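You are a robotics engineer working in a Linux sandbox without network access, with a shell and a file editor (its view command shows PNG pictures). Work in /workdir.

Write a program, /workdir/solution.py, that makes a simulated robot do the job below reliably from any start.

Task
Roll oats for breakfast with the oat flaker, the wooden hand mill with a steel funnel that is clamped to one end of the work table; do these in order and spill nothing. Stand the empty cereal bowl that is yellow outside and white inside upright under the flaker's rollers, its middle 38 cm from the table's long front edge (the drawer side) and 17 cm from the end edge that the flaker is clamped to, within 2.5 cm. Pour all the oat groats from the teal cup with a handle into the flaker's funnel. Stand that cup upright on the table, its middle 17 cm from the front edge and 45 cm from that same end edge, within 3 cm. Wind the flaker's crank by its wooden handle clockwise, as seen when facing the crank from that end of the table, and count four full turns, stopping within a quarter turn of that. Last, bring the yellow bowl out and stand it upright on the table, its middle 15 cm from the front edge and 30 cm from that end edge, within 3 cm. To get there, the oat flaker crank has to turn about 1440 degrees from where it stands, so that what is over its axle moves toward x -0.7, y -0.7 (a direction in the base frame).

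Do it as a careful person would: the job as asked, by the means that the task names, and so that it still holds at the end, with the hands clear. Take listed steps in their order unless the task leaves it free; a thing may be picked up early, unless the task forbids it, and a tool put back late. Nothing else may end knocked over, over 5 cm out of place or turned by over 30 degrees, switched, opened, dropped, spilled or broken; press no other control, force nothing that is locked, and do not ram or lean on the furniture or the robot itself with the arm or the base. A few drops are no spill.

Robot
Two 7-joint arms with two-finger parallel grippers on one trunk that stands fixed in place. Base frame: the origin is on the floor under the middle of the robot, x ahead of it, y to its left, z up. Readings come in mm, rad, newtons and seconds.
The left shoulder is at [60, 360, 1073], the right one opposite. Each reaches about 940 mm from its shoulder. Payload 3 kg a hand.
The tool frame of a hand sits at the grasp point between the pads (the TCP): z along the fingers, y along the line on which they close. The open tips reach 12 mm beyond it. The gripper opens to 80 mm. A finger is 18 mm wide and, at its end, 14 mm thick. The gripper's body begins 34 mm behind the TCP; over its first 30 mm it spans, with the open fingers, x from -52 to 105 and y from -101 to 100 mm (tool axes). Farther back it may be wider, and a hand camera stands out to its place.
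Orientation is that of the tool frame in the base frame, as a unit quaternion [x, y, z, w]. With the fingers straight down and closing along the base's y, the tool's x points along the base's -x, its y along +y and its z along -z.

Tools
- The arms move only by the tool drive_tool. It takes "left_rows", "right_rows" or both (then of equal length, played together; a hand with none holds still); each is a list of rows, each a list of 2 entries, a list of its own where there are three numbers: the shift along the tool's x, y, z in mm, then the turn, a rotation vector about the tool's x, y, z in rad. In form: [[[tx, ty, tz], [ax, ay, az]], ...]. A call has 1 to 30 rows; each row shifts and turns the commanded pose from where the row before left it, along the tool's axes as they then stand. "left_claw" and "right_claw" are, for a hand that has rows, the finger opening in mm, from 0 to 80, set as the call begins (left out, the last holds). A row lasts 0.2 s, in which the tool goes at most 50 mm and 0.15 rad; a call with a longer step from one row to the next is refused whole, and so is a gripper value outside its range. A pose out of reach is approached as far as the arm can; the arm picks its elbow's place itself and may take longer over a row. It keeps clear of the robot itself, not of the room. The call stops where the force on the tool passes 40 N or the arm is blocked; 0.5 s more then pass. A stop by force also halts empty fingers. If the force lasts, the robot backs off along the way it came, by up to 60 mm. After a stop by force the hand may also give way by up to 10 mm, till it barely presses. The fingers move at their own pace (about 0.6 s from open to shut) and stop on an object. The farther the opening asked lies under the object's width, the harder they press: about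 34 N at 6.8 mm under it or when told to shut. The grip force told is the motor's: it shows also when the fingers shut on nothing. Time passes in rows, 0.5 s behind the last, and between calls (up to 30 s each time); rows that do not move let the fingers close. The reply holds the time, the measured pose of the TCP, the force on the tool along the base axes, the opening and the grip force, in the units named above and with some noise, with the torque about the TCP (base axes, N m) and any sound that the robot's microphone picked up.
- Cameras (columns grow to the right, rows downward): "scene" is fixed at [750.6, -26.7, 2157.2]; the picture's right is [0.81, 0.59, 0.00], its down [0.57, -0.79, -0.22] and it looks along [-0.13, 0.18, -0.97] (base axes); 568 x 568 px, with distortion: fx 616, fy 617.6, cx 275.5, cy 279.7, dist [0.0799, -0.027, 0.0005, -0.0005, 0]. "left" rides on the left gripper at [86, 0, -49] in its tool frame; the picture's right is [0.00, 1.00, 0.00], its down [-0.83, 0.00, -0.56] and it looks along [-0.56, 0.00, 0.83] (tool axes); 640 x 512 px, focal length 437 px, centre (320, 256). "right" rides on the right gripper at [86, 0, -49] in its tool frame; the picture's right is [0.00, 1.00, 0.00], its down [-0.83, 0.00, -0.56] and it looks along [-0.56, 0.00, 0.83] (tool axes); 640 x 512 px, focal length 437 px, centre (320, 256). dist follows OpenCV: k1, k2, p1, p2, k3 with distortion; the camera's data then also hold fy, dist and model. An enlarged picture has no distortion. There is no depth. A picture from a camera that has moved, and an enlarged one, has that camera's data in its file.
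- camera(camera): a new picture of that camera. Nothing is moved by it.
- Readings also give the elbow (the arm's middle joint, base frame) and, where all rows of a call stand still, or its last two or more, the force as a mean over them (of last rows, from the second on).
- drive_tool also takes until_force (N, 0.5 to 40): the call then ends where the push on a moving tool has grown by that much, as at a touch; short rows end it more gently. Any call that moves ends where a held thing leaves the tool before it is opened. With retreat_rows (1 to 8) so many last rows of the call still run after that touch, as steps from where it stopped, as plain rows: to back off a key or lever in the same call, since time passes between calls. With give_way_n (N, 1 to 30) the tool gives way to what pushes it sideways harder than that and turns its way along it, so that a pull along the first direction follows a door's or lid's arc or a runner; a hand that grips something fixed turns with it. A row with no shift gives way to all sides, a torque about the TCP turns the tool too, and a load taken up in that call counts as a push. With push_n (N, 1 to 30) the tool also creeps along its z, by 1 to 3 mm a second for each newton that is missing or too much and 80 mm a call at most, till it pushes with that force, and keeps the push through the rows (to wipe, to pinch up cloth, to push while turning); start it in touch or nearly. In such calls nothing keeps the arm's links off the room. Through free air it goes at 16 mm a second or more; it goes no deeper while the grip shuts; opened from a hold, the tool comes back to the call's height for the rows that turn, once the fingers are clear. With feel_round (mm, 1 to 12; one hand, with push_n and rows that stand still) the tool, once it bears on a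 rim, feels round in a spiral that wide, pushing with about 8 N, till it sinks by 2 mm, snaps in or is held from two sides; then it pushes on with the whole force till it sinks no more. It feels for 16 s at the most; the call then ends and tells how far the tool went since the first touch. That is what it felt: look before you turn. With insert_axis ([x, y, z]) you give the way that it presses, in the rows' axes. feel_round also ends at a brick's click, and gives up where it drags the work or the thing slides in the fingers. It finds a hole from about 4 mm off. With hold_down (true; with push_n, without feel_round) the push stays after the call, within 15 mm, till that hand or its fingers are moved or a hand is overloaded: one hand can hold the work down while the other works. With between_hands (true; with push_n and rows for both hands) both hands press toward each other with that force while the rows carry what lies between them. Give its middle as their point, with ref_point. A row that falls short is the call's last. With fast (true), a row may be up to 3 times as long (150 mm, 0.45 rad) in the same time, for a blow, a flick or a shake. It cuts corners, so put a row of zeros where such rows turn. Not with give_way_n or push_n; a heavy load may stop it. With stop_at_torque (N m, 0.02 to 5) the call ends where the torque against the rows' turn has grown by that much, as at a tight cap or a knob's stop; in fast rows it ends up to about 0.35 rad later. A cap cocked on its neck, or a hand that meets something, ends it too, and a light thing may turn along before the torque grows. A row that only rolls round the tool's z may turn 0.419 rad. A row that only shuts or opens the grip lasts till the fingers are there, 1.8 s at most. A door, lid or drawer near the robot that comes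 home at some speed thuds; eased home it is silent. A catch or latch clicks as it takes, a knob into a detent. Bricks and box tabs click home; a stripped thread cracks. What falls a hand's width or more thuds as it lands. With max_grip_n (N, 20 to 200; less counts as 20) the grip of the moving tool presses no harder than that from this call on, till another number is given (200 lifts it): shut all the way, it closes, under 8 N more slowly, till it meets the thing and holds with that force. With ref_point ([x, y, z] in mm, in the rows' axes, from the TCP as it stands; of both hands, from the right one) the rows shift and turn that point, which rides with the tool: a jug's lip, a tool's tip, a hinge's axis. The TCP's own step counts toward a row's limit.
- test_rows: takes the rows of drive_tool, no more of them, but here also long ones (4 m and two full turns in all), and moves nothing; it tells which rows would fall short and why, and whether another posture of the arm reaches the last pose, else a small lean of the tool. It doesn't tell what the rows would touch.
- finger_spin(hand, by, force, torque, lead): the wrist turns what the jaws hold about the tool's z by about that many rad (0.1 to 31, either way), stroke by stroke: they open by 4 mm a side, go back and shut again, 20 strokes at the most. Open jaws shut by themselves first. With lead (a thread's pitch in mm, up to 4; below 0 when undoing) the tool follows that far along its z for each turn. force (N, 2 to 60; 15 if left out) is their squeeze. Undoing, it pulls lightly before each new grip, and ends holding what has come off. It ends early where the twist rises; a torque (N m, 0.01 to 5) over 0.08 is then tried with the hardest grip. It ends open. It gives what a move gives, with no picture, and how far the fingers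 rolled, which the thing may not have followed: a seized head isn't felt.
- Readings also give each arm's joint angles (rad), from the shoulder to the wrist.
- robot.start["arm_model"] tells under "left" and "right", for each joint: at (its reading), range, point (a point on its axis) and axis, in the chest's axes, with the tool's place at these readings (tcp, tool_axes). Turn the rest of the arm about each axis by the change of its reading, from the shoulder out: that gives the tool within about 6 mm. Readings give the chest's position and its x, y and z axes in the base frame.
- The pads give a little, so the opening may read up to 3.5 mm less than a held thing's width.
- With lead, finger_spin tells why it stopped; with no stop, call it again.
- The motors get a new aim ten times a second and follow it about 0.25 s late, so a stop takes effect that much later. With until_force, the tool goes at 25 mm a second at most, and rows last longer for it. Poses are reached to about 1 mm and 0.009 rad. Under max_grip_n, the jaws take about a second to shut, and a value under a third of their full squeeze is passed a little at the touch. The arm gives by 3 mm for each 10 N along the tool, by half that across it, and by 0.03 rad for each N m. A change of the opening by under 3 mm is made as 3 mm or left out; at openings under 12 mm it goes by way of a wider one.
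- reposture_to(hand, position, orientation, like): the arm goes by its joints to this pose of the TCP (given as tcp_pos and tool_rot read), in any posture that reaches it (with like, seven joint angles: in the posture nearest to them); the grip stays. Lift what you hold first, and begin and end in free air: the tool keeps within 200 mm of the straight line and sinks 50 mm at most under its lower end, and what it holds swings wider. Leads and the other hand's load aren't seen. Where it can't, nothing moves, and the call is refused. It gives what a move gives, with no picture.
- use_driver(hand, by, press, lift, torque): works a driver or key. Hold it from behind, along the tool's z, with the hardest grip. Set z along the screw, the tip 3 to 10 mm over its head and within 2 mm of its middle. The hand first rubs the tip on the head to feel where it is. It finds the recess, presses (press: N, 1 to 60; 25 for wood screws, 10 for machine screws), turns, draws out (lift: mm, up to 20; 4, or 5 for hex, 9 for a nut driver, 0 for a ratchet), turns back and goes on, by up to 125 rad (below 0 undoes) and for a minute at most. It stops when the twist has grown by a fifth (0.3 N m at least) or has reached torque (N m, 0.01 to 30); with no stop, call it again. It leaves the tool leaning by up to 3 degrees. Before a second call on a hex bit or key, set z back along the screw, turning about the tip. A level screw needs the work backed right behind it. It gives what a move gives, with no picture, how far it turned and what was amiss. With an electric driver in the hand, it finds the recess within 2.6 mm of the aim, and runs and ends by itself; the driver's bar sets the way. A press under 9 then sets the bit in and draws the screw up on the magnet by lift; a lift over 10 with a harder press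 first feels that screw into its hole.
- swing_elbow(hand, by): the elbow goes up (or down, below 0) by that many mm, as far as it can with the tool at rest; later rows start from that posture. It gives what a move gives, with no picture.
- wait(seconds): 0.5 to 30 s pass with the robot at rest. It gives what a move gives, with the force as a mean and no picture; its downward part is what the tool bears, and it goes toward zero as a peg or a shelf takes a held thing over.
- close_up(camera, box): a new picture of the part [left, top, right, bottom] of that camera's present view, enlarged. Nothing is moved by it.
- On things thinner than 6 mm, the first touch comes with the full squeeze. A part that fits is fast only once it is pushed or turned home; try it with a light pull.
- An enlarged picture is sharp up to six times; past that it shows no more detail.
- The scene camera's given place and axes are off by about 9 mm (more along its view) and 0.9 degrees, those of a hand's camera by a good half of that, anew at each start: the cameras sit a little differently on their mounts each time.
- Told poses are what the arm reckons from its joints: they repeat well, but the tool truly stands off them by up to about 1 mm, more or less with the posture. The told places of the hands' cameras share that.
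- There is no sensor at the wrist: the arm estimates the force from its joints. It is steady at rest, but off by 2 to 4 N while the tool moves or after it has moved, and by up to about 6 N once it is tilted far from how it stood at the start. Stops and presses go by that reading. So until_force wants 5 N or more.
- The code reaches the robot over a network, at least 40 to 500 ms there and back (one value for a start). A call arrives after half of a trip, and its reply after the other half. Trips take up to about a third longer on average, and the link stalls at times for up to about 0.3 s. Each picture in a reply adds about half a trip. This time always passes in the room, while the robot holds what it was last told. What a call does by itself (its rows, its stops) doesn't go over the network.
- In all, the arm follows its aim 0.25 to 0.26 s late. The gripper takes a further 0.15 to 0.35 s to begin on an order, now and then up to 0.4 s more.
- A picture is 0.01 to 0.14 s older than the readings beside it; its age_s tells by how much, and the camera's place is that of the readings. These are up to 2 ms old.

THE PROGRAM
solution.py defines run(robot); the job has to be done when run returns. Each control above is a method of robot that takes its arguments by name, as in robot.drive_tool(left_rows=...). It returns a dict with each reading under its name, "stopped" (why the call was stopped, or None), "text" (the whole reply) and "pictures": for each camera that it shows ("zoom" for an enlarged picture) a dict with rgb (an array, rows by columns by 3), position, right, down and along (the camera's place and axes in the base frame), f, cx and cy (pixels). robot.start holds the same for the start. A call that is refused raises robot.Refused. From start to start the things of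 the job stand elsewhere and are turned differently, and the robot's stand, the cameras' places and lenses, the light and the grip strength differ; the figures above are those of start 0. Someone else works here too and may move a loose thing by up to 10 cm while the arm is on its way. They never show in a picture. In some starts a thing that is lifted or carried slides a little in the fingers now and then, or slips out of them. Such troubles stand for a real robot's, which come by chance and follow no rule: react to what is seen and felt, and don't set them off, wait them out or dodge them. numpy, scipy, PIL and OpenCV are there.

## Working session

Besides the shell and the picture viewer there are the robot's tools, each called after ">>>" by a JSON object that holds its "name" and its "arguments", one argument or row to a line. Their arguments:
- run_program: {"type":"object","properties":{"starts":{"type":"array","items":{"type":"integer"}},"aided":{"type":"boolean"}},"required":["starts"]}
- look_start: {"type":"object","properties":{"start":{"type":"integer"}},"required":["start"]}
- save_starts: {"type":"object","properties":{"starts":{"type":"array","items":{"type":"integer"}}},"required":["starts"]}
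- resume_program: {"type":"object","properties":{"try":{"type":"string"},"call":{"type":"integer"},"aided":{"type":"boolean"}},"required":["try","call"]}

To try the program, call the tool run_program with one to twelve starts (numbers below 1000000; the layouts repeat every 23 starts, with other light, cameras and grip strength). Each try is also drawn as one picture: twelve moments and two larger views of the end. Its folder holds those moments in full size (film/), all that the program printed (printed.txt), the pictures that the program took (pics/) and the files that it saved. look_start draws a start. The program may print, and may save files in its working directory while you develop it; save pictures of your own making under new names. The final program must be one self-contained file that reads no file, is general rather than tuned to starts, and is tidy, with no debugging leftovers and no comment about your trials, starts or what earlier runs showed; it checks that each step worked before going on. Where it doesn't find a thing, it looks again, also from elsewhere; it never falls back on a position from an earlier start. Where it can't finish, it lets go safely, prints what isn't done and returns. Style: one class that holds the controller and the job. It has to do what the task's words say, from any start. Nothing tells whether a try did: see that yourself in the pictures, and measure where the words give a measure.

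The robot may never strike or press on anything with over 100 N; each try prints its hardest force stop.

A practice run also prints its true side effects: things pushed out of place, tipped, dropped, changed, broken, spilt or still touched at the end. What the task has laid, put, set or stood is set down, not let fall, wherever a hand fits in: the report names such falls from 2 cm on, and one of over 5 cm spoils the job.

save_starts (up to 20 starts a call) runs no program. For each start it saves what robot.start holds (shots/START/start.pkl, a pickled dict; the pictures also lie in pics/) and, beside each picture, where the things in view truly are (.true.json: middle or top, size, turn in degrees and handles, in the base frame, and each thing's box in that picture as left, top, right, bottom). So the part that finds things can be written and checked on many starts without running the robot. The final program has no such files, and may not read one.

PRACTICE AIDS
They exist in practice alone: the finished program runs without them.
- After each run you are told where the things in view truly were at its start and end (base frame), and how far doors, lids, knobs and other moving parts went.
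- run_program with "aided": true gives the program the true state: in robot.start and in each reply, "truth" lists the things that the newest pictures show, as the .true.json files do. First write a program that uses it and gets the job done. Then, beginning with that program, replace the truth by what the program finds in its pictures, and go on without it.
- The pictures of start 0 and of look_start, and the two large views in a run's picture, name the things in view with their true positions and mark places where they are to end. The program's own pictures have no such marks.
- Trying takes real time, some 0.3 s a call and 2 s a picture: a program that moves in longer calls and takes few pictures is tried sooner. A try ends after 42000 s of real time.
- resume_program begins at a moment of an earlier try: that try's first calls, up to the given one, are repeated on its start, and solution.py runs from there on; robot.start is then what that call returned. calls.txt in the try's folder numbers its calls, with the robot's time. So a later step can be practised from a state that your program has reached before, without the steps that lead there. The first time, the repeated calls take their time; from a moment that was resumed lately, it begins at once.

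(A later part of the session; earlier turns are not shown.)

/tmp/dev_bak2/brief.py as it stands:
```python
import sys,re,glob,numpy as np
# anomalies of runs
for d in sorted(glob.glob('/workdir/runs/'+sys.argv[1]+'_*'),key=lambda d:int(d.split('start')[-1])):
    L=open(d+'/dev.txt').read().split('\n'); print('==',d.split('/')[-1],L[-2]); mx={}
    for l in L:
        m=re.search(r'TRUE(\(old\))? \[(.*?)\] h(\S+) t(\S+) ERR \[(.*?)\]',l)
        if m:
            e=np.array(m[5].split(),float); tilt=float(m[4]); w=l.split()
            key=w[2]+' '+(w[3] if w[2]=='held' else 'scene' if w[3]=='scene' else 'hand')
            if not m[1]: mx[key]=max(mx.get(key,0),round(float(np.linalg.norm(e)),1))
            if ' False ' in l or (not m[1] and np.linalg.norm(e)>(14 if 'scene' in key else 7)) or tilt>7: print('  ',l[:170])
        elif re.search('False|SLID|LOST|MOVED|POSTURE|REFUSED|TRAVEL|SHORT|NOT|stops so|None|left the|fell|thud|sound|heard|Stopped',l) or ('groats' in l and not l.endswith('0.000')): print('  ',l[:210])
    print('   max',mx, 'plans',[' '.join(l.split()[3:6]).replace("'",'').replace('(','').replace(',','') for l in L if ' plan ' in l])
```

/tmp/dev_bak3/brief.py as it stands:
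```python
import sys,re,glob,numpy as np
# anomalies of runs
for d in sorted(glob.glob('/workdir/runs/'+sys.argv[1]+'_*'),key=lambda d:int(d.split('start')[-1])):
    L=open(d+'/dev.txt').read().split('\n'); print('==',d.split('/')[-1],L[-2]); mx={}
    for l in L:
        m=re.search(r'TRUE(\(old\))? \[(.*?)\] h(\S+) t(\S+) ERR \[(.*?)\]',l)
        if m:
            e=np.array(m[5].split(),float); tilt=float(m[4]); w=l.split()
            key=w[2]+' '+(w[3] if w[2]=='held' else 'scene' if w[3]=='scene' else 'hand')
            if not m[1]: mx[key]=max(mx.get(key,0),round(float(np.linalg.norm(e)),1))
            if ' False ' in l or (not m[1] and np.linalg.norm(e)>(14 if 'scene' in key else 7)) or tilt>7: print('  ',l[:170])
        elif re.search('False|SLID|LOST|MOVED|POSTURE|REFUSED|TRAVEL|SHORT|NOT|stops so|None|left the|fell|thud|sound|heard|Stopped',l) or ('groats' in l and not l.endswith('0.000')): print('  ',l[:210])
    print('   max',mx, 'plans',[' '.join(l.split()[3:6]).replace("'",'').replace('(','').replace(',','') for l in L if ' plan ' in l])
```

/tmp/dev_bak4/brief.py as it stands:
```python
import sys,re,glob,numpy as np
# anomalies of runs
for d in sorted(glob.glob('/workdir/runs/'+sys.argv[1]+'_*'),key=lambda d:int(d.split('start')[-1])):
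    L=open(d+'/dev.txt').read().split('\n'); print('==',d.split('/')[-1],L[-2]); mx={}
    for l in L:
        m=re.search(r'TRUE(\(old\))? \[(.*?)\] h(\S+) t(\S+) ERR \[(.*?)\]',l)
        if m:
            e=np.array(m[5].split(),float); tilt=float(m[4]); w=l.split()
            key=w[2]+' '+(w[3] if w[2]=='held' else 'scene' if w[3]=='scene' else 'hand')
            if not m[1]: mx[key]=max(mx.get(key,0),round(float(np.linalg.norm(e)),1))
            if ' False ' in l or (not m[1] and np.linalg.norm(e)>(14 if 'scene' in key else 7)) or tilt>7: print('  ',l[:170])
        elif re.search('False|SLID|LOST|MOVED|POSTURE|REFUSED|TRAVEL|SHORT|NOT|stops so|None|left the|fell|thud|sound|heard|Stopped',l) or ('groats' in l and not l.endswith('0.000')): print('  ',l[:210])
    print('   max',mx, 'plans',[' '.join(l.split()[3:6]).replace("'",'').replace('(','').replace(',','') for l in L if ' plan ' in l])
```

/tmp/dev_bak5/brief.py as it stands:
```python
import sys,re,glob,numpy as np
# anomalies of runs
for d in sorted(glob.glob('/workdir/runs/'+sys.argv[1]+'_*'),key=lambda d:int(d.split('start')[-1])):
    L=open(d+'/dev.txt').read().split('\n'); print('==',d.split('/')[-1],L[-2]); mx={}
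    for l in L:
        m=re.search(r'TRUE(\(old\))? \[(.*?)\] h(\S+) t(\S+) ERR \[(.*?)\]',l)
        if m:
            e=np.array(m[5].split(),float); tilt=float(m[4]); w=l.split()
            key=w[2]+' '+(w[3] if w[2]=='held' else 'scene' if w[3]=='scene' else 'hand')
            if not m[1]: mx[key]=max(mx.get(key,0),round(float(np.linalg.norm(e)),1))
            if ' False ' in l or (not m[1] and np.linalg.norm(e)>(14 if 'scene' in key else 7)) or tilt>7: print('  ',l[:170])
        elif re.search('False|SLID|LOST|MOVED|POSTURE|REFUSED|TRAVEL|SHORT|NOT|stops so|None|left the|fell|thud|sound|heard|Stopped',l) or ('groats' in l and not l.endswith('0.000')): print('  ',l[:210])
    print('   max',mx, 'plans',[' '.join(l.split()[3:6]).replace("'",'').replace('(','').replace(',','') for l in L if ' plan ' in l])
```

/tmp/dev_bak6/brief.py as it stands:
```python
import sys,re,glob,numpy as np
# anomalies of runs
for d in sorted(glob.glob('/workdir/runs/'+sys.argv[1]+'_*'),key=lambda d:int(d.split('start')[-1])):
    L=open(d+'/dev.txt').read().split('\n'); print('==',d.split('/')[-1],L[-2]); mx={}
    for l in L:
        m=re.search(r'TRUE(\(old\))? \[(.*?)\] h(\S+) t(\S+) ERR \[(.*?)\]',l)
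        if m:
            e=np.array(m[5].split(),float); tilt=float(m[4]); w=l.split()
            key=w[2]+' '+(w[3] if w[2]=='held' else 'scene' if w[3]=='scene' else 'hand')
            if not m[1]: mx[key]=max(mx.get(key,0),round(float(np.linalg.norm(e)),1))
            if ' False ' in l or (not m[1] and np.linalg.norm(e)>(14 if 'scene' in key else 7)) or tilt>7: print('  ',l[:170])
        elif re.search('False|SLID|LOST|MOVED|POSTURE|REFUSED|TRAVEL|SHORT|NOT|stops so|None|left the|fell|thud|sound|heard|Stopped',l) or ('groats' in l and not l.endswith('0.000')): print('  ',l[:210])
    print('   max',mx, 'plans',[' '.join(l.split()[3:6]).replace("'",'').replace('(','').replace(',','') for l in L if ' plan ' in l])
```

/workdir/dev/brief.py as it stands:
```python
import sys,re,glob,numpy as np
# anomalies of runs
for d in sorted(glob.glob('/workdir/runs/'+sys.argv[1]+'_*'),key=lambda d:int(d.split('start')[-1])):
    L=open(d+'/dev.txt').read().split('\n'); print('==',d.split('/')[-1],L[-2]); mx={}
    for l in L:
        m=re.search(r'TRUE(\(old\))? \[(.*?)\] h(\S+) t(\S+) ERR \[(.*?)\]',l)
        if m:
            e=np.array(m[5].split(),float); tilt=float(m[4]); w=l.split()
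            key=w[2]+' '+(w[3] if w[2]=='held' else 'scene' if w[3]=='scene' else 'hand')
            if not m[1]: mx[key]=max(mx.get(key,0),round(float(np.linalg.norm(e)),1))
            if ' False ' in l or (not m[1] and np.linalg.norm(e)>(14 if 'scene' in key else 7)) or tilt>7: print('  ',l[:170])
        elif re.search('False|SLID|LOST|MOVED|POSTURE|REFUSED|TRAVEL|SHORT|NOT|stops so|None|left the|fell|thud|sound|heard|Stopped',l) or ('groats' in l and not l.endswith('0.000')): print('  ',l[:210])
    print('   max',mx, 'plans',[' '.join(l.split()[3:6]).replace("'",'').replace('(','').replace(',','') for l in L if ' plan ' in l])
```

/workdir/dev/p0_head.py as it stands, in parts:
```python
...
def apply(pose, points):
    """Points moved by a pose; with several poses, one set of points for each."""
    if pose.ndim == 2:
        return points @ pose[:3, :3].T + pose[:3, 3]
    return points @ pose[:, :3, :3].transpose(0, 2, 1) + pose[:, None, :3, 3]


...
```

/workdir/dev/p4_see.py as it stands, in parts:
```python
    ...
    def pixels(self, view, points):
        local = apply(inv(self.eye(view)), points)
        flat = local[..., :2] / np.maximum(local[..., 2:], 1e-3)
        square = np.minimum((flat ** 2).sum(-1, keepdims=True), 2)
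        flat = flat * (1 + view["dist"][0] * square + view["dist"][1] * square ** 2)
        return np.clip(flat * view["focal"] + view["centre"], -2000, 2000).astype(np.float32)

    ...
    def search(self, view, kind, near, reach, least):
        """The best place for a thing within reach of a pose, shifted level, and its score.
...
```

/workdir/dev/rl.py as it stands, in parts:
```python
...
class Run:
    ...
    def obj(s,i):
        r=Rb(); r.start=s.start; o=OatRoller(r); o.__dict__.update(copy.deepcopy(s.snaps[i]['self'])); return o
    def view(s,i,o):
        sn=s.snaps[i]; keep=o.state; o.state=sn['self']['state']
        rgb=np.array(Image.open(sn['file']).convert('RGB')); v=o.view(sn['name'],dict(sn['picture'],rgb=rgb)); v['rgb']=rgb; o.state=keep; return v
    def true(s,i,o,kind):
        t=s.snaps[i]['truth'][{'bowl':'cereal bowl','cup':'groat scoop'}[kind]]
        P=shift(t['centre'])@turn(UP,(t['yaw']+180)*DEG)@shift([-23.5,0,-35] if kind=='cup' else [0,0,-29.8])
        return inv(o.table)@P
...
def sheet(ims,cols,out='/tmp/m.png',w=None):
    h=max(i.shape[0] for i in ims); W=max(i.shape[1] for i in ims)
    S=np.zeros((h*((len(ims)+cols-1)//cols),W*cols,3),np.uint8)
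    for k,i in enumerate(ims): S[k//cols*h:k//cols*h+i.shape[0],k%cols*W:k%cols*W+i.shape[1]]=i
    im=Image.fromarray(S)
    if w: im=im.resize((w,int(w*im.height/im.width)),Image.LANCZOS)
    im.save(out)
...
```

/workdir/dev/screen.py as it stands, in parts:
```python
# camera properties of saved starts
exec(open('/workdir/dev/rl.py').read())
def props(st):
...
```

```bash
cd /workdir; cut -c1-230 runs/038_start2021/dev.txt | sed -n 1,110p; python dev/brief.py 038 | cut -c1-200 | head -80
```

```text
#0 t0 funnel scene [(0.85, [96.0, 460.0]), (0.38, [428.0, 696.0]), (0.36, [504.0, 604.0])]
#5 t4 pads right [ 0.6 -4.3 -6.1]
#10 t10 pads left [ 4.2 -2.7  0.6]
#14 t16 funnel left [(0.73, [94.0, 404.0]), (0.22, [164.0, 494.0])]
#17 t20 funnel scene [(0.95, [68.0, 394.0]), (0.3, [176.0, 468.0])]
#20 t26 adjust 5 0.93 [377.1  21.3 899.8] -44.77 [ 79.2 397.8   0. ] TABLE ERR [ 1.6  2.2 -0.2] 0.23 FLAKER ERR [-0.8  0.3 -0.2]
#20 t26 adjust 5 0.93 [377.1  21.4 899.8] -44.79 [ 79.1 397.8   0. ] TABLE ERR [ 1.5  2.2 -0.2] 0.21 FLAKER ERR [-0.8  0.3 -0.2]
#20 t26 adjust 5 0.93 [377.1  21.3 899.8] -44.78 [ 79.2 397.8   0. ] TABLE ERR [ 1.6  2.2 -0.2] 0.22 FLAKER ERR [-0.8  0.3 -0.2]
#20 t26 adjust 5 0.57 [361.1  37.9 899.6] -47.11 [ 79.9 398.9   0. ] TABLE ERR [-21.4   2.6  -0.4] -2.11 FLAKER ERR [-6.9 -1.7 -0.4]
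#22 t32 adjust 6 0.80 [376.8  21.7 899.7] -44.85 [ 79.4 398.2   0. ] TABLE ERR [ 1.1  2.3 -0.3] 0.15 FLAKER ERR [-0.5  0.7 -0.3]
#22 t32 gains {'scene': [1.01, 1.0, 1.02], 'right': [0.98, 1.0, 1.06], 'left': [0.86, 1.0, 1.11]}
#24 t35 sight scene bowl True 0.93 (221.0,113.0,0.0 h0 t0.0)  TRUE [223.1 111.5  30. ] h4 t0 ERR [-1.2  4.4 -0.5]
#24 t35 sight scene cup True 0.83 (531.5,94.0,0.0 h90 t0.0)  TRUE [534.9 116.5  35. ] h90 t0 ERR [-2.6  4.7 -0.3]
#24 t35 plan transfer ('right', 0.68, '(159.0,384.0,0.0 h-30 t0.0)') 8s
#28 t47 sight right bowl True 0.99 (224.0,108.0,0.0 h0 t0.0)  TRUE [223.1 111.5  30. ] h4 t0 ERR [ 1.8 -0.6 -0.5]
#30 t49 sight right bowl False 0.24 (209.0,81.0,0.0 h0 t0.0)  TRUE [195.5  68.4  30. ] h4 t0 ERR [14.4 15.5 -0.5]
#34 t55 sight scene bowl True 0.96 (194.5,69.5,0.0 h0 t0.0)  TRUE [195.5  68.4  30. ] h4 t0 ERR [-0.1  3.9 -0.5]
#34 t55 sight scene cup True 0.83 (531.5,94.0,0.0 h90 t0.0)  TRUE [534.9 116.5  35. ] h90 t0 ERR [-2.6  4.7 -0.3]
#34 t55 plan transfer ('right', 0.71, '(159.0,384.0,0.0 h-30 t0.0)') 17s
#37 t67 sight right bowl True 0.95 (197.0,65.0,0.0 h0 t0.0)  TRUE [195.5  68.4  30. ] h4 t0 ERR [ 2.5 -0.5 -0.5]
#39 t69 sight right bowl True 0.98 (195.5,65.0,0.0 h0 t0.0)  TRUE [195.5  68.4  30. ] h4 t0 ERR [ 1.  -0.6 -0.5]
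#41 t74 grasp right bowl True 6.0 41.9 [0.6, 2.2, -0.5]
#43 t76 held bowl lifted w5.6 (195.5,64.7,33.3 h0 t0.6)  TRUE [194.1  65.5  61. ] h8 t4 ERR [2.1 2.1 1.8]
#45 t80 held bowl carried w5.5 (157.9,383.4,34.9 h-30 t0.4)  TRUE [153.8 385.9  62. ] h-22 t3 ERR [4.5 0.2 2.4]
#45 t80 lower w5.5
   #46 t83.4 drive_tool stopped in row 13 (right hand): the force on the tool changed by as much as was asked; the commanded pose now lies on the row's line, as far along as the tool got
#46 t83 move short lower right [-1.2 -0.1 23.5] [-0.8, -0.6, -4.6] w 5.6
#46 t83 release z3.7 
#49 t88 sight right bowl True 1.00 (156.0,381.7,0.0 h-30 t0.0)  TRUE [155.2 384.4  30. ] h-22 t0 ERR [ 0.9 -0.1 -0.5]
#52 t93 sight scene bowl True 0.77 (157.5,384.0,0.0 h0 t0.0)  TRUE [155.2 384.4  30. ] h-22 t0 ERR [ 2.4  2.3 -0.5]
#52 t93 sight scene cup True 0.84 (531.5,94.0,0.0 h90 t0.0)  TRUE [534.9 116.5  35. ] h90 t0 ERR [-2.6  4.7 -0.3]
#53 t93 sight scene bowl True 0.77 (157.5,384.0,0.0 h0 t0.0)  TRUE [155.2 384.4  30. ] h-22 t0 ERR [ 2.4  2.3 -0.5]
#53 t93 sight scene cup True 0.84 (531.5,94.0,0.0 h90 t0.0)  TRUE [534.9 116.5  35. ] h90 t0 ERR [-2.6  4.7 -0.3]
#53 t93 plan pour ('right', 11.46, '(445.0,161.3,0.0 h60 t0.0)') 2s
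#53 t93 plan transfer ('right', 8.05, '(300.0,195.0,0.0 h60 t0.0)') 2s
#58 t116 sight right cup True 0.66 (534.5,94.0,0.0 h94 t0.0)  TRUE [534.9 116.5  35. ] h90 t0 ERR [-1.2  4.7 -0.3]
#60 t118 sight right cup True 0.84 (533.0,91.0,0.0 h88 t0.0)  TRUE [534.9 116.5  35. ] h90 t0 ERR [-0.3  1.7 -0.3]
#62 t123 grasp right cup True 66.6 41.5 [-2.9, -2.2, -2.0]
#64 t125 held cup lifted w66.6 (532.4,90.9,34.8 h88 t0.1)  TRUE [534.2 117.2  70. ] h90 t0 ERR [-0.1  1.  -0.5]
   #65 t127.1 drive_tool stopped in row 6 (right hand): the held thing left the tool; the commanded pose is now the measured one
#65 t127 MOVE SHORT carry right [157.7 -69.8   2.6] [-2.4, -1.8, -0.6] w 56.8
#65 t127 LOST cup (457.0,124.7,88.5 h43 t164.8)
#70 t136 sight scene bowl True 0.77 (157.5,384.0,0.0 h0 t0.0)  TRUE [155.2 384.4  30. ] h-22 t0 ERR [ 2.4  2.3 -0.5]
#70 t136 sight scene cup False 0.54 (421.0,135.0,0.0 h0 t0.0)  TRUE [443.7 158.2  25. ] h48 t85 ERR [  1.6 -19.7   9.7]
#72 t141 sight right cup True 0.56 (419.0,123.5,0.0 h82 t0.0)  TRUE [443.7 158.2  25. ] h48 t85 ERR [-20.7  -8.    9.7]
#73 t145 plan pour ('right', 10.9, '(445.0,161.3,0.0 h60 t0.0)') 5s
#73 t145 plan transfer ('right', 8.01, '(300.0,195.0,0.0 h60 t0.0)') 3s
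#78 t160 sight right cup True 0.65 (439.0,148.0,0.0 h-86 t0.0)  TRUE [443.7 158.2  25. ] h48 t85 ERR [ -2.3 -30.2   9.7]
#83 t167 sight scene bowl True 0.77 (157.5,384.0,0.0 h0 t0.0)  TRUE [155.2 384.4  30. ] h-22 t0 ERR [ 2.4  2.3 -0.5]
#83 t167 sight scene cup False 0.54 (421.0,135.0,0.0 h0 t0.0)  TRUE [443.7 158.2  25. ] h48 t85 ERR [  1.6 -19.7   9.7]
#85 t171 sight right cup True 0.57 (419.0,124.0,0.0 h82 t0.0)  TRUE [443.7 158.2  25. ] h48 t85 ERR [-20.7  -7.5   9.7]
#86 t175 plan pour ('right', 10.89, '(445.0,161.3,0.0 h60 t0.0)') 5s
#86 t175 plan transfer ('right', 8.01, '(300.0,195.0,0.0 h60 t0.0)') 3s
#91 t189 sight right cup True 0.67 (440.5,149.5,0.0 h-92 t0.0)  TRUE [443.7 158.2  25. ] h48 t85 ERR [ -3.2 -28.7   9.7]
#96 t196 sight scene bowl True 0.77 (157.5,384.0,0.0 h0 t0.0)  TRUE [155.2 384.4  30. ] h-22 t0 ERR [ 2.4  2.3 -0.5]
#96 t196 sight scene cup False 0.54 (421.0,135.0,0.0 h0 t0.0)  TRUE [443.7 158.2  25. ] h48 t85 ERR [  1.6 -19.7   9.7]
#98 t200 sight right cup True 0.57 (419.0,124.5,0.0 h82 t0.0)  TRUE [443.7 158.2  25. ] h48 t85 ERR [-20.7  -7.    9.7]
#99 t204 plan pour ('right', 10.89, '(445.0,161.3,0.0 h60 t0.0)') 4s
#99 t204 plan transfer ('right', 8.01, '(300.0,195.0,0.0 h60 t0.0)') 3s
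#104 t219 sight right cup True 0.69 (439.5,148.0,0.0 h86 t0.0)  TRUE [443.7 158.2  25. ] h48 t85 ERR [-1.9 16.7  9.7]
#109 t226 sight scene bowl True 0.77 (157.5,384.0,0.0 h0 t0.0)  TRUE [155.2 384.4  30. ] h-22 t0 ERR [ 2.4  2.3 -0.5]
#109 t226 sight scene cup False 0.54 (421.0,135.0,0.0 h0 t0.0)  TRUE [443.7 158.2  25. ] h48 t85 ERR [  1.6 -19.7   9.7]
#111 t231 sight right cup True 0.56 (419.0,124.0,0.0 h82 t0.0)  TRUE [443.7 158.2  25. ] h48 t85 ERR [-20.7  -7.5   9.7]
#112 t235 plan pour ('right', 10.89, '(445.0,161.3,0.0 h60 t0.0)') 5s
#117 t247 sight right cup True 0.76 (414.0,127.0,0.0 h-8 t0.0)  TRUE [443.7 158.2  25. ] h48 t85 ERR [ -5.6 -31.    9.7]
#122 t255 sight scene bowl True 0.77 (157.5,384.0,0.0 h0 t0.0)  TRUE [155.2 384.4  30. ] h-22 t0 ERR [ 2.4  2.3 -0.5]
#122 t255 sight scene cup False 0.54 (421.0,135.0,0.0 h0 t0.0)  TRUE [443.7 158.2  25. ] h48 t85 ERR [  1.6 -19.7   9.7]
#124 t260 sight right cup True 0.57 (419.0,124.5,0.0 h82 t0.0)  TRUE [443.7 158.2  25. ] h48 t85 ERR [-20.7  -7.    9.7]
#125 t264 plan pour ('right', 10.89, '(445.0,161.3,0.0 h60 t0.0)') 4s
#130 t275 sight right cup True 0.75 (411.0,125.0,0.0 h82 t0.0)  TRUE [443.7 158.2  25. ] h48 t85 ERR [-28.7  -6.5   9.7]
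#132 t277 sight right cup True 0.66 (419.5,133.5,0.0 h86 t0.0)  TRUE [443.7 158.2  25. ] h48 t85 ERR [-21.8   2.2   9.7]
#137 t285 sight scene bowl True 0.77 (157.5,384.0,0.0 h0 t0.0)  TRUE [155.2 384.4  30. ] h-22 t0 ERR [ 2.4  2.3 -0.5]
#137 t285 sight scene cup False 0.54 (421.0,135.0,0.0 h0 t0.0)  TRUE [443.7 158.2  25. ] h48 t85 ERR [  1.6 -19.7   9.7]
#139 t289 sight right cup True 0.56 (418.5,124.0,0.0 h82 t0.0)  TRUE [443.7 158.2  25. ] h48 t85 ERR [-21.2  -7.5   9.7]
#140 t292 plan pour ('right', 10.89, '(445.0,161.3,0.0 h60 t0.0)') 3s
#145 t303 sight right cup True 0.76 (411.0,125.0,0.0 h82 t0.0)  TRUE [443.7 158.2  25. ] h48 t85 ERR [-28.7  -6.5   9.7]
#147 t306 sight right cup True 0.65 (419.0,132.5,0.0 h86 t0.0)  TRUE [443.7 158.2  25. ] h48 t85 ERR [-22.3   1.2   9.7]
#151 t313 end 897s real
== 038_start30 #240 t435 end 1339s real
   #230 t424 held bowl carried w2.7 (300.5,148.8,34.7 h-30 t0.4)  TRUE [295.9 153.2  53. ] h-34 t3 ERR [ 3.3 -4.3 11.2]
   #233 t429 release z12.3 SLID
   max {'sight scene': 7.1, 'sight hand': 5.2, 'held bowl': 12.4, 'held cup': 3.5} plans ['transfer right 0.66', 'pour right 3.28', 'wind left 4.34', 'transfer right 0.81']
== 038_start35 #278 t536 end 1690s real
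   max {'sight scene': 6.6, 'sight hand': 5.7, 'held bowl': 4.9, 'held cup': 5.8} plans ['transfer right 0.66', 'pour right 5.56', 'transfer right 2.99', 'pour left 4.02', 'transfer right 0.19', 'wind
== 038_start38 #268 t539 end 1706s real
   #67 t145 sight left cup True 0.86 (307.1,199.7,0.0 h-0 t0.0)  TRUE [321.4 192.8  35. ] h-2 t0 ERR [10.1  5.5 -2.2]
   #69 t147 sight left cup True 0.70 (307.1,198.7,0.0 h-0 t0.0)  TRUE [321.4 192.8  35. ] h-2 t0 ERR [10.1  4.5 -2.2]
   #95 t207 sight left cup True 0.98 (446.1,172.6,0.0 h0 t0.0)  TRUE [460.7 168.1  35. ] h-2 t0 ERR [ 9.8  3.6 -2.2]
      #107 reposture_to REFUSED it found no way there; nothing moved
   #107 t235 POSTURE right [0.45, -0.33, 0.54, 2.26, -1.26, 2.06, -2.02] [0.85, -0.18, 0.77, 2.54, -1.9, 2.11, -2.72] [0.45, -0.33, 0.54, 2.26, -1.26, 2.06, -2.02]
   #107 t235 TRAVEL right False 0.71 wind
   max {'sight scene': 6.2, 'sight hand': 11.7, 'held bowl': 5.6, 'held cup': 6.0} plans ['transfer right 1.59', 'pour left 5.16', 'transfer right 2.71', 'pour left 3.0', 'wind right 8.69', 'wind righ
== 038_start2005 #280 t612 end 1790s real
   max {'sight scene': 4.4, 'sight hand': 5.3, 'held bowl': 2.8, 'held cup': 3.8} plans ['transfer right 0.83', 'pour right 8.63', 'transfer right 3.14', 'pour left 4.57', 'transfer right 0.24', 'wind
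== 038_start2012 #272 t552 end 1676s real
      #52 t92.4 drive_tool stopped in row 4 (right hand): the held thing left the tool; the commanded pose is now the measured one
   #52 t92 MOVE SHORT lift right [-0.3  0.1 -0.1] [-2.0, 0.0, 0.7] w 56.6
   #52 t92 LOST cup (350.2,255.9,92.3 h128 t110.0)
   #53 t94 LOST at lift
   #245 t510 MOVE SHORT withdraw left [-1.1  2.3 -4.5] [-2.6, -2.8, -2.0] w 50.2
   max {'sight scene': 9.8, 'sight hand': 4.4, 'held bowl': 3.3, 'held cup': 4.2} plans ['transfer right 0.86', 'pour right 4.81', 'pour right 5.56', 'transfer right 3.09', 'pour right 3.08', 'wind le
== 038_start2021 #151 t313 end 897s real
   #30 t49 sight right bowl False 0.24 (209.0,81.0,0.0 h0 t0.0)  TRUE [195.5  68.4  30. ] h4 t0 ERR [14.4 15.5 -0.5]
      #65 t127.1 drive_tool stopped in row 6 (right hand): the held thing left the tool; the commanded pose is now the measured one
   #65 t127 MOVE SHORT carry right [157.7 -69.8   2.6] [-2.4, -1.8, -0.6] w 56.8
   #65 t127 LOST cup (457.0,124.7,88.5 h43 t164.8)
   #70 t136 sight scene cup False 0.54 (421.0,135.0,0.0 h0 t0.0)  TRUE [443.7 158.2  25. ] h48 t85 ERR [  1.6 -19.7   9.7]
   #72 t141 sight right cup True 0.56 (419.0,123.5,0.0 h82 t0.0)  TRUE [443.7 158.2  25. ] h48 t85 ERR [-20.7  -8.    9.7]
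   #78 t160 sight right cup True 0.65 (439.0,148.0,0.0 h-86 t0.0)  TRUE [443.7 158.2  25. ] h48 t85 ERR [ -2.3 -30.2   9.7]
   #83 t167 sight scene cup False 0.54 (421.0,135.0,0.0 h0 t0.0)  TRUE [443.7 158.2  25. ] h48 t85 ERR [  1.6 -19.7   9.7]
   #85 t171 sight right cup True 0.57 (419.0,124.0,0.0 h82 t0.0)  TRUE [443.7 158.2  25. ] h48 t85 ERR [-20.7  -7.5   9.7]
   #91 t189 sight right cup True 0.67 (440.5,149.5,0.0 h-92 t0.0)  TRUE [443.7 158.2  25. ] h48 t85 ERR [ -3.2 -28.7   9.7]
   #96 t196 sight scene cup False 0.54 (421.0,135.0,0.0 h0 t0.0)  TRUE [443.7 158.2  25. ] h48 t85 ERR [  1.6 -19.7   9.7]
   #98 t200 sight right cup True 0.57 (419.0,124.5,0.0 h82 t0.0)  TRUE [443.7 158.2  25. ] h48 t85 ERR [-20.7  -7.    9.7]
   #104 t219 sight right cup True 0.69 (439.5,148.0,0.0 h86 t0.0)  TRUE [443.7 158.2  25. ] h48 t85 ERR [-1.9 16.7  9.7]
   #109 t226 sight scene cup False 0.54 (421.0,135.0,0.0 h0 t0.0)  TRUE [443.7 158.2  25. ] h48 t85 ERR [  1.6 -19.7   9.7]
   #111 t231 sight right cup True 0.56 (419.0,124.0,0.0 h82 t0.0)  TRUE [443.7 158.2  25. ] h48 t85 ERR [-20.7  -7.5   9.7]
   #117 t247 sight right cup True 0.76 (414.0,127.0,0.0 h-8 t0.0)  TRUE [443.7 158.2  25. ] h48 t85 ERR [ -5.6 -31.    9.7]
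   #122 t255 sight scene cup False 0.54 (421.0,135.0,0.0 h0 t0.0)  TRUE [443.7 158.2  25. ] h48 t85 ERR [  1.6 -19.7   9.7]
   #124 t260 sight right cup True 0.57 (419.0,124.5,0.0 h82 t0.0)  TRUE [443.7 158.2  25. ] h48 t85 ERR [-20.7  -7.    9.7]
   #130 t275 sight right cup True 0.75 (411.0,125.0,0.0 h82 t0.0)  TRUE [443.7 158.2  25. ] h48 t85 ERR [-28.7  -6.5   9.7]
   #132 t277 sight right cup True 0.66 (419.5,133.5,0.0 h86 t0.0)  TRUE [443.7 158.2  25. ] h48 t85 ERR [-21.8   2.2   9.7]
   #137 t285 sight scene cup False 0.54 (421.0,135.0,0.0 h0 t0.0)  TRUE [443.7 158.2  25. ] h48 t85 ERR [  1.6 -19.7   9.7]
   #139 t289 sight right cup True 0.56 (418.5,124.0,0.0 h82 t0.0)  TRUE [443.7 158.2  25. ] h48 t85 ERR [-21.2  -7.5   9.7]
   #145 t303 sight right cup True 0.76 (411.0,125.0,0.0 h82 t0.0)  TRUE [443.7 158.2  25. ] h48 t85 ERR [-28.7  -6.5   9.7]
   #147 t306 sight right cup True 0.65 (419.0,132.5,0.0 h86 t0.0)  TRUE [443.7 158.2  25. ] h48 t85 ERR [-22.3   1.2   9.7]
   max {'sight scene': 22.0, 'sight hand': 33.0, 'held bowl': 5.1, 'held cup': 1.1} plans ['transfer right 0.68', 'transfer right 0.71', 'pour right 11.46', 'transfer right 8.05', 'pour right 10.9', '
== 038_start2049 #238 t462 end 1394s real
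   max {'sight scene': 5.4, 'sight hand': 4.0, 'held bowl': 5.9, 'held cup': 4.3} plans ['transfer right 0.86', 'pour right 3.15', 'wind left 2.74', 'transfer right 1.18']
== 038_start2061 #270 t593 end 1776s real
   #43 t82 sight scene bowl True 0.59 (-99.5,-117.0,0.0 h0 t0.0)  TRUE [160.2 382.3  30. ] h-14 t0 ERR [-257.1 -498.9   -0.2]
   #47 t98 sight right bowl False 0.41 (-178.5,-71.0,0.0 h0 t0.0)  TRUE [160.2 382.3  30. ] h-14 t0 ERR [-336.3 -453.2   -0.2]
   max {'sight scene': 561.3, 'sight hand': 564.3, 'held bowl': 6.3, 'held cup': 5.2} plans ['transfer right 1.35', 'transfer right 1.46', 'pour left 8.24', 'transfer right 2.43', 'pour left 2.62', 'w
== 038_start2064 #238 t476 end 1416s real
   max {'sight scene': 7.4, 'sight hand': 5.8, 'held bowl': 4.2, 'held cup': 4.2} plans ['transfer right 0.62', 'pour right 2.97', 'wind left 4.34', 'transfer right 1.23']
== 038_start2102 #240 t460 end 1426s real
   max {'sight scene': 8.8, 'sight hand': 4.0, 'held bowl': 5.9, 'held cup': 6.7} plans ['transfer right 1.84', 'pour right 3.26', 'wind left 4.27', 'transfer right 0.55']
== 038_start2131 #266 t583 end 1800s real
      #107 reposture_to REFUSED it found no way there; nothing moved
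   #107 t254 POSTURE right [0.46, -0.32, 0.53, 2.24, -1.26, 2.07, -2.03] [0.86, -0.17, 0.76, 2.52, -1.9, 2.11, -2.73] [0.46, -0.32, 0.53, 2.24, -1.26, 2.07, -2.03]
   #107 t254 TRAVEL right False 0.70 wind
   max {'sight scene': 4.6, 'sight hand': 4.1, 'held bowl': 6.1, 'held cup': 4.4} plans ['transfer right 1.42', 'pour left 5.03', 'transfer right 2.65', 'pour left 2.98', 'wind right 9.56', 'wind righ
== 038_start2140 #239 t461 end 1407s real
   max {'sight scene': 6.8, 'sight hand': 4.7, 'held bowl': 2.9, 'held cup': 4.6} plans ['transfer right 1.63', 'pour right 3.03', 'wind left 4.24', 'transfer right 0.87']
```

View /workdir/runs/038_start2021/film.png

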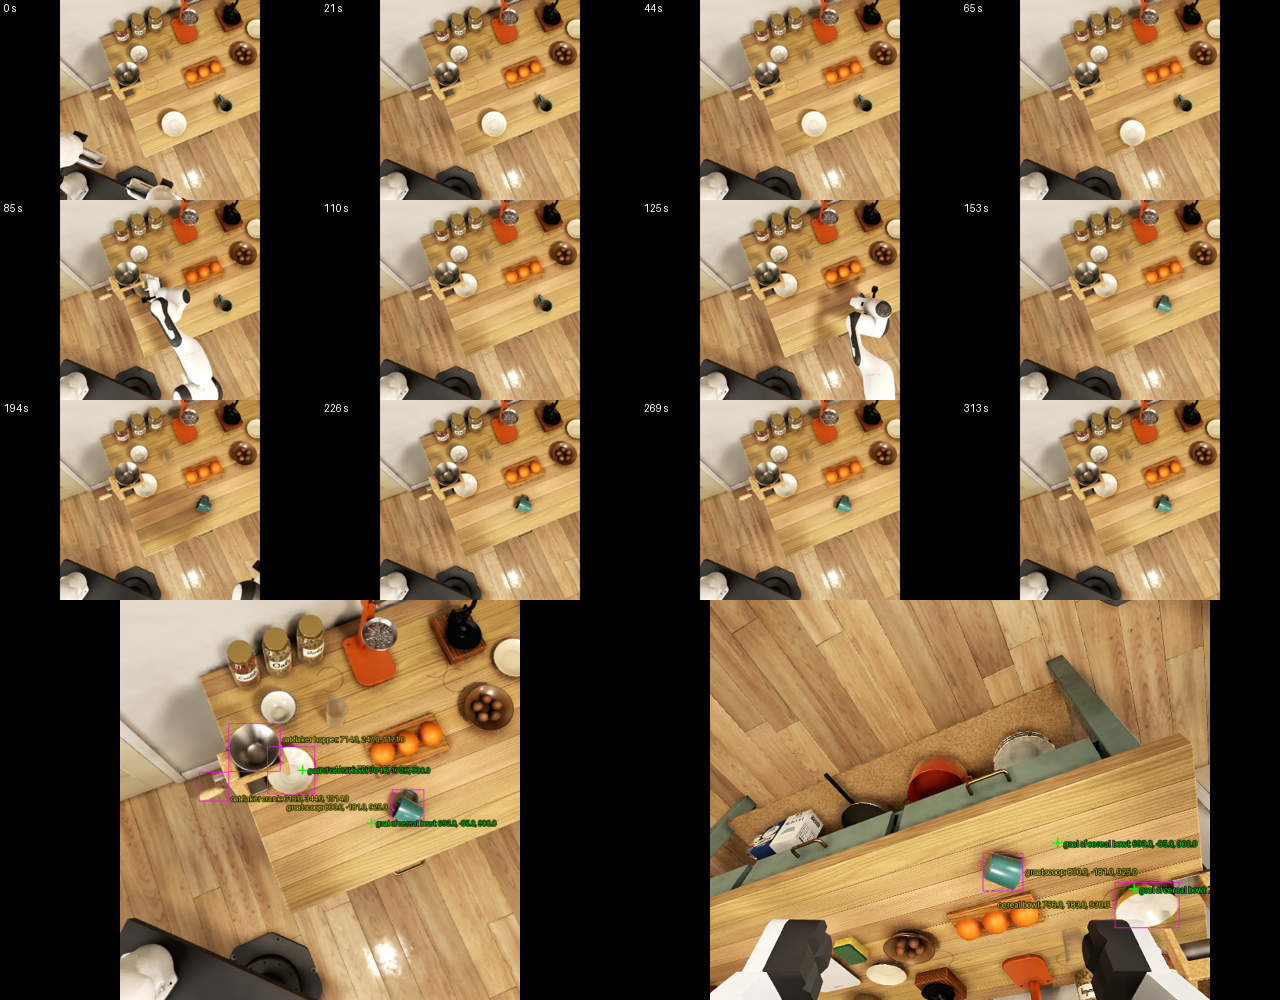

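```bash
cd /workdir; cat > /tmp/st2.py <<'E'
import glob,re
n=0;lifts={'cup':0,'bowl':0}
for f in sorted(glob.glob('/workdir/runs/0*/dev.txt')):
    L=open(f).read().split('\n'); n+=1
    for i,l in enumerate(L):
        m=re.search(r'grasp \w+ (cup|bowl) True',l)
        if m: lifts[m[1]]+=1
        m=re.search(r'LOST (cup|bowl) (.*)',l)
        if m:
            by=[x for x in L[max(0,i-3):i] if 'MOVE SHORT' in x]
            nxt=[x for x in L[i:i+12] if 'sight' in x and m[1] in x and 'TRUE' in x][:1]
            print(f[14:-8],m[1],m[2],by and by[-1].split()[4:6],'->',nxt and nxt[0].split('TRUE')[1][:36])
print(n,lifts)
E
python /tmp/st2.py; sed -n 18,40p runs/038_start2061/dev.txt | cut -c1-200
```

```text
013_start23 cup (286.9,175.7,92.5 h69 t110.1) ['set_down', 'left'] ->  [295.9 174.4  35. ] h27 t0 ERR [ 0.
018_start130 cup (304.1,189.5,93.6 h126 t110.1) ['bring_up', 'right'] ->  [402.7 146.9  25. ] h33 t85 ERR [-3
018_start133 cup (294.7,191.2,92.6 h48 t110.0) ['lift', 'left'] ->  [308.7 207.   35. ] h55 t0 ERR [-2.
021_start157 cup (88.2,210.7,155.9 h15 t110.0) ['bring_up', 'right'] ->  [ 81.  218.3  35. ] h54 t0 ERR [-1.
022_start133 cup (351.5,126.1,86.3 h36 t165.0) ['carry', 'right'] ->  [375.8 118.6  35. ] h75 t0 ERR [-4.
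037_start2021 cup (294.2,188.0,148.5 h66 t110.1) ['bring_up', 'left'] ->  [338.4 117.9  25. ] h35 t85 ERR [-1
037_start2021 cup (72.5,348.8,374.6 h77 t110.7) ['tip', 'left'] -> []
038_start2012 cup (350.2,255.9,92.3 h128 t110.0) ['lift', 'right'] ->  [346.1 278.4  35. ] h92 t0 ERR [-8.
038_start2021 cup (457.0,124.7,88.5 h43 t164.8) ['carry', 'right'] ->  [443.7 158.2  25. ] h48 t85 ERR [  
128 {'cup': 193, 'bowl': 216}
#34 t64 held bowl lifted w4.6 (184.6,207.8,33.2 h-0 t0.5)  TRUE [187.7 207.7  58. ] h16 t5 ERR [-1.8  1.8  4.9]
#36 t68 held bowl carried w4.6 (159.1,384.0,34.5 h-30 t0.3)  TRUE [159.5 383.   59. ] h-13 t5 ERR [0.5 2.2 5.3]
#36 t68 lower w4.6
   #37 t71.9 drive_tool stopped in row 14 (right hand): the force on the tool changed by as much as was asked; the commanded pose now lies on the row's line, as far along as the tool got
#37 t72 move short lower right [-0.1  0.2 22.1] [0.5, 0.6, -0.3] w 4.6
#37 t72 release z2.7 
#40 t76 sight right bowl True 0.99 (159.6,381.6,0.0 h-30 t0.0)  TRUE [160.2 382.3  30. ] h-14 t0 ERR [ 0.2  0.6 -0.2]
#43 t82 sight scene bowl True 0.59 (-99.5,-117.0,0.0 h0 t0.0)  TRUE [160.2 382.3  30. ] h-14 t0 ERR [-257.1 -498.9   -0.2]
#43 t82 sight scene cup True 0.90 (348.0,221.5,0.0 h92 t0.0)  TRUE [349.7 243.7  35. ] h90 t0 ERR [-1.3  3.3 -0. ]
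#43 t82 plan transfer ('right', 1.46, '(159.0,384.0,0.0 h-90 t0.0)') 19s
#47 t98 sight right bowl False 0.41 (-178.5,-71.0,0.0 h0 t0.0)  TRUE [160.2 382.3  30. ] h-14 t0 ERR [-336.3 -453.2   -0.2]
#51 t104 sight scene bowl True 0.59 (160.0,381.0,0.0 h0 t0.0)  TRUE [160.2 382.3  30. ] h-14 t0 ERR [ 0.6  0.  -0.2]
#51 t104 sight scene cup True 0.90 (348.0,221.5,0.0 h92 t0.0)  TRUE [349.7 243.7  35. ] h90 t0 ERR [-1.3  3.3 -0. ]
#52 t104 sight scene bowl True 0.59 (160.0,381.0,0.0 h0 t0.0)  TRUE [160.2 382.3  30. ] h-14 t0 ERR [ 0.6  0.  -0.2]
#52 t104 sight scene cup True 0.90 (348.0,221.5,0.0 h92 t0.0)  TRUE [349.7 243.7  35. ] h90 t0 ERR [-1.3  3.3 -0. ]
#52 t104 plan pour ('left', 8.24, '(445.0,161.3,0.0 h60 t0.0)') 5s
#52 t104 plan transfer ('right', 2.43, '(300.0,195.0,0.0 h60 t0.0)') 2s
#57 t129 sight right cup True 0.88 (348.0,222.0,0.0 h92 t0.0)  TRUE [349.7 243.7  35. ] h90 t0 ERR [-1.3  3.8 -0. ]
#59 t132 sight right cup True 0.88 (347.5,219.0,0.0 h90 t0.0)  TRUE [349.7 243.7  35. ] h90 t0 ERR [-1.   0.8 -0. ]
#61 t138 grasp right cup True 66.4 24.0 [0.5, 0.5, -1.0]
#63 t139 held cup lifted w66.4 (347.1,218.9,34.8 h90 t0.1)  TRUE [349.7 243.7  70. ] h90 t0 ERR [-1.3  0.8 -0.3]
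#65 t142 held cup carried w66.4 (300.2,193.9,34.9 h60 t0.2)  TRUE [314.3 215.4  70. ] h60 t0 ERR [-1.   0.8 -0.2]
#65 t142 lower w66.4
```

```bash
cd /workdir; cat > /tmp/l1.py <<'E'
exec(open('/workdir/dev/rl.py').read())
ims=[]
for d,n0 in(('038_start2021',66),('037_start2021',253),('018_start130',95)):
    try: R=Run(d)
    except Exception as e: print(d,e); continue
    k=0
    for i,s in enumerate(R.snaps):
        t=s['truth'].get('groat scoop')
        if s['n']>n0 and t and t['tilt']>60 and k<4 and s['file']:
            if k==0: print(d,t)
            o=R.obj(i); v=R.view(i,o); c=apply(inv(o.table),np.array(t['centre'],float))
            if s['name']=='scene':
                if k: continue
                x,y=o.pixels(v,c[None])[0].astype(int); im=cv2.resize(v['rgb'][y-48:y+48,x-60:x+60],(480,384),interpolation=cv2.INTER_CUBIC)
            else: im=cv2.resize(v['rgb'],(480,384))
            cv2.putText(im,f"{d[-8:]} #{s['n']} {s['name']}",(5,18),0,.6,(255,0,0),2); ims.append(im); k+=1
    while len(ims)%4: ims.append(ims[0]*0)
sheet(ims,4)
E
OMP_NUM_THREADS=1 python /tmp/l1.py
```

```text
038_start2021 {'name': 'groat scoop', 'centre': [800.0, -181.0, 925.0], 'size': [115.0, 68.0, 70.0], 'yaw': -177.0, 'tilt': 85, 'foot_top_z': [868.0, 981.0]}
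037_start2021 {'name': 'groat scoop', 'centre': [697.0, -135.0, 925.0], 'size': [115.0, 68.0, 70.0], 'yaw': 170.0, 'tilt': 85, 'foot_top_z': [868.0, 981.0]}
018_start130 {'name': 'groat scoop', 'centre': [551.0, -301.0, 925.0], 'size': [115.0, 68.0, 70.0], 'yaw': 168.0, 'tilt': 85, 'foot_top_z': [868.0, 981.0]}
```

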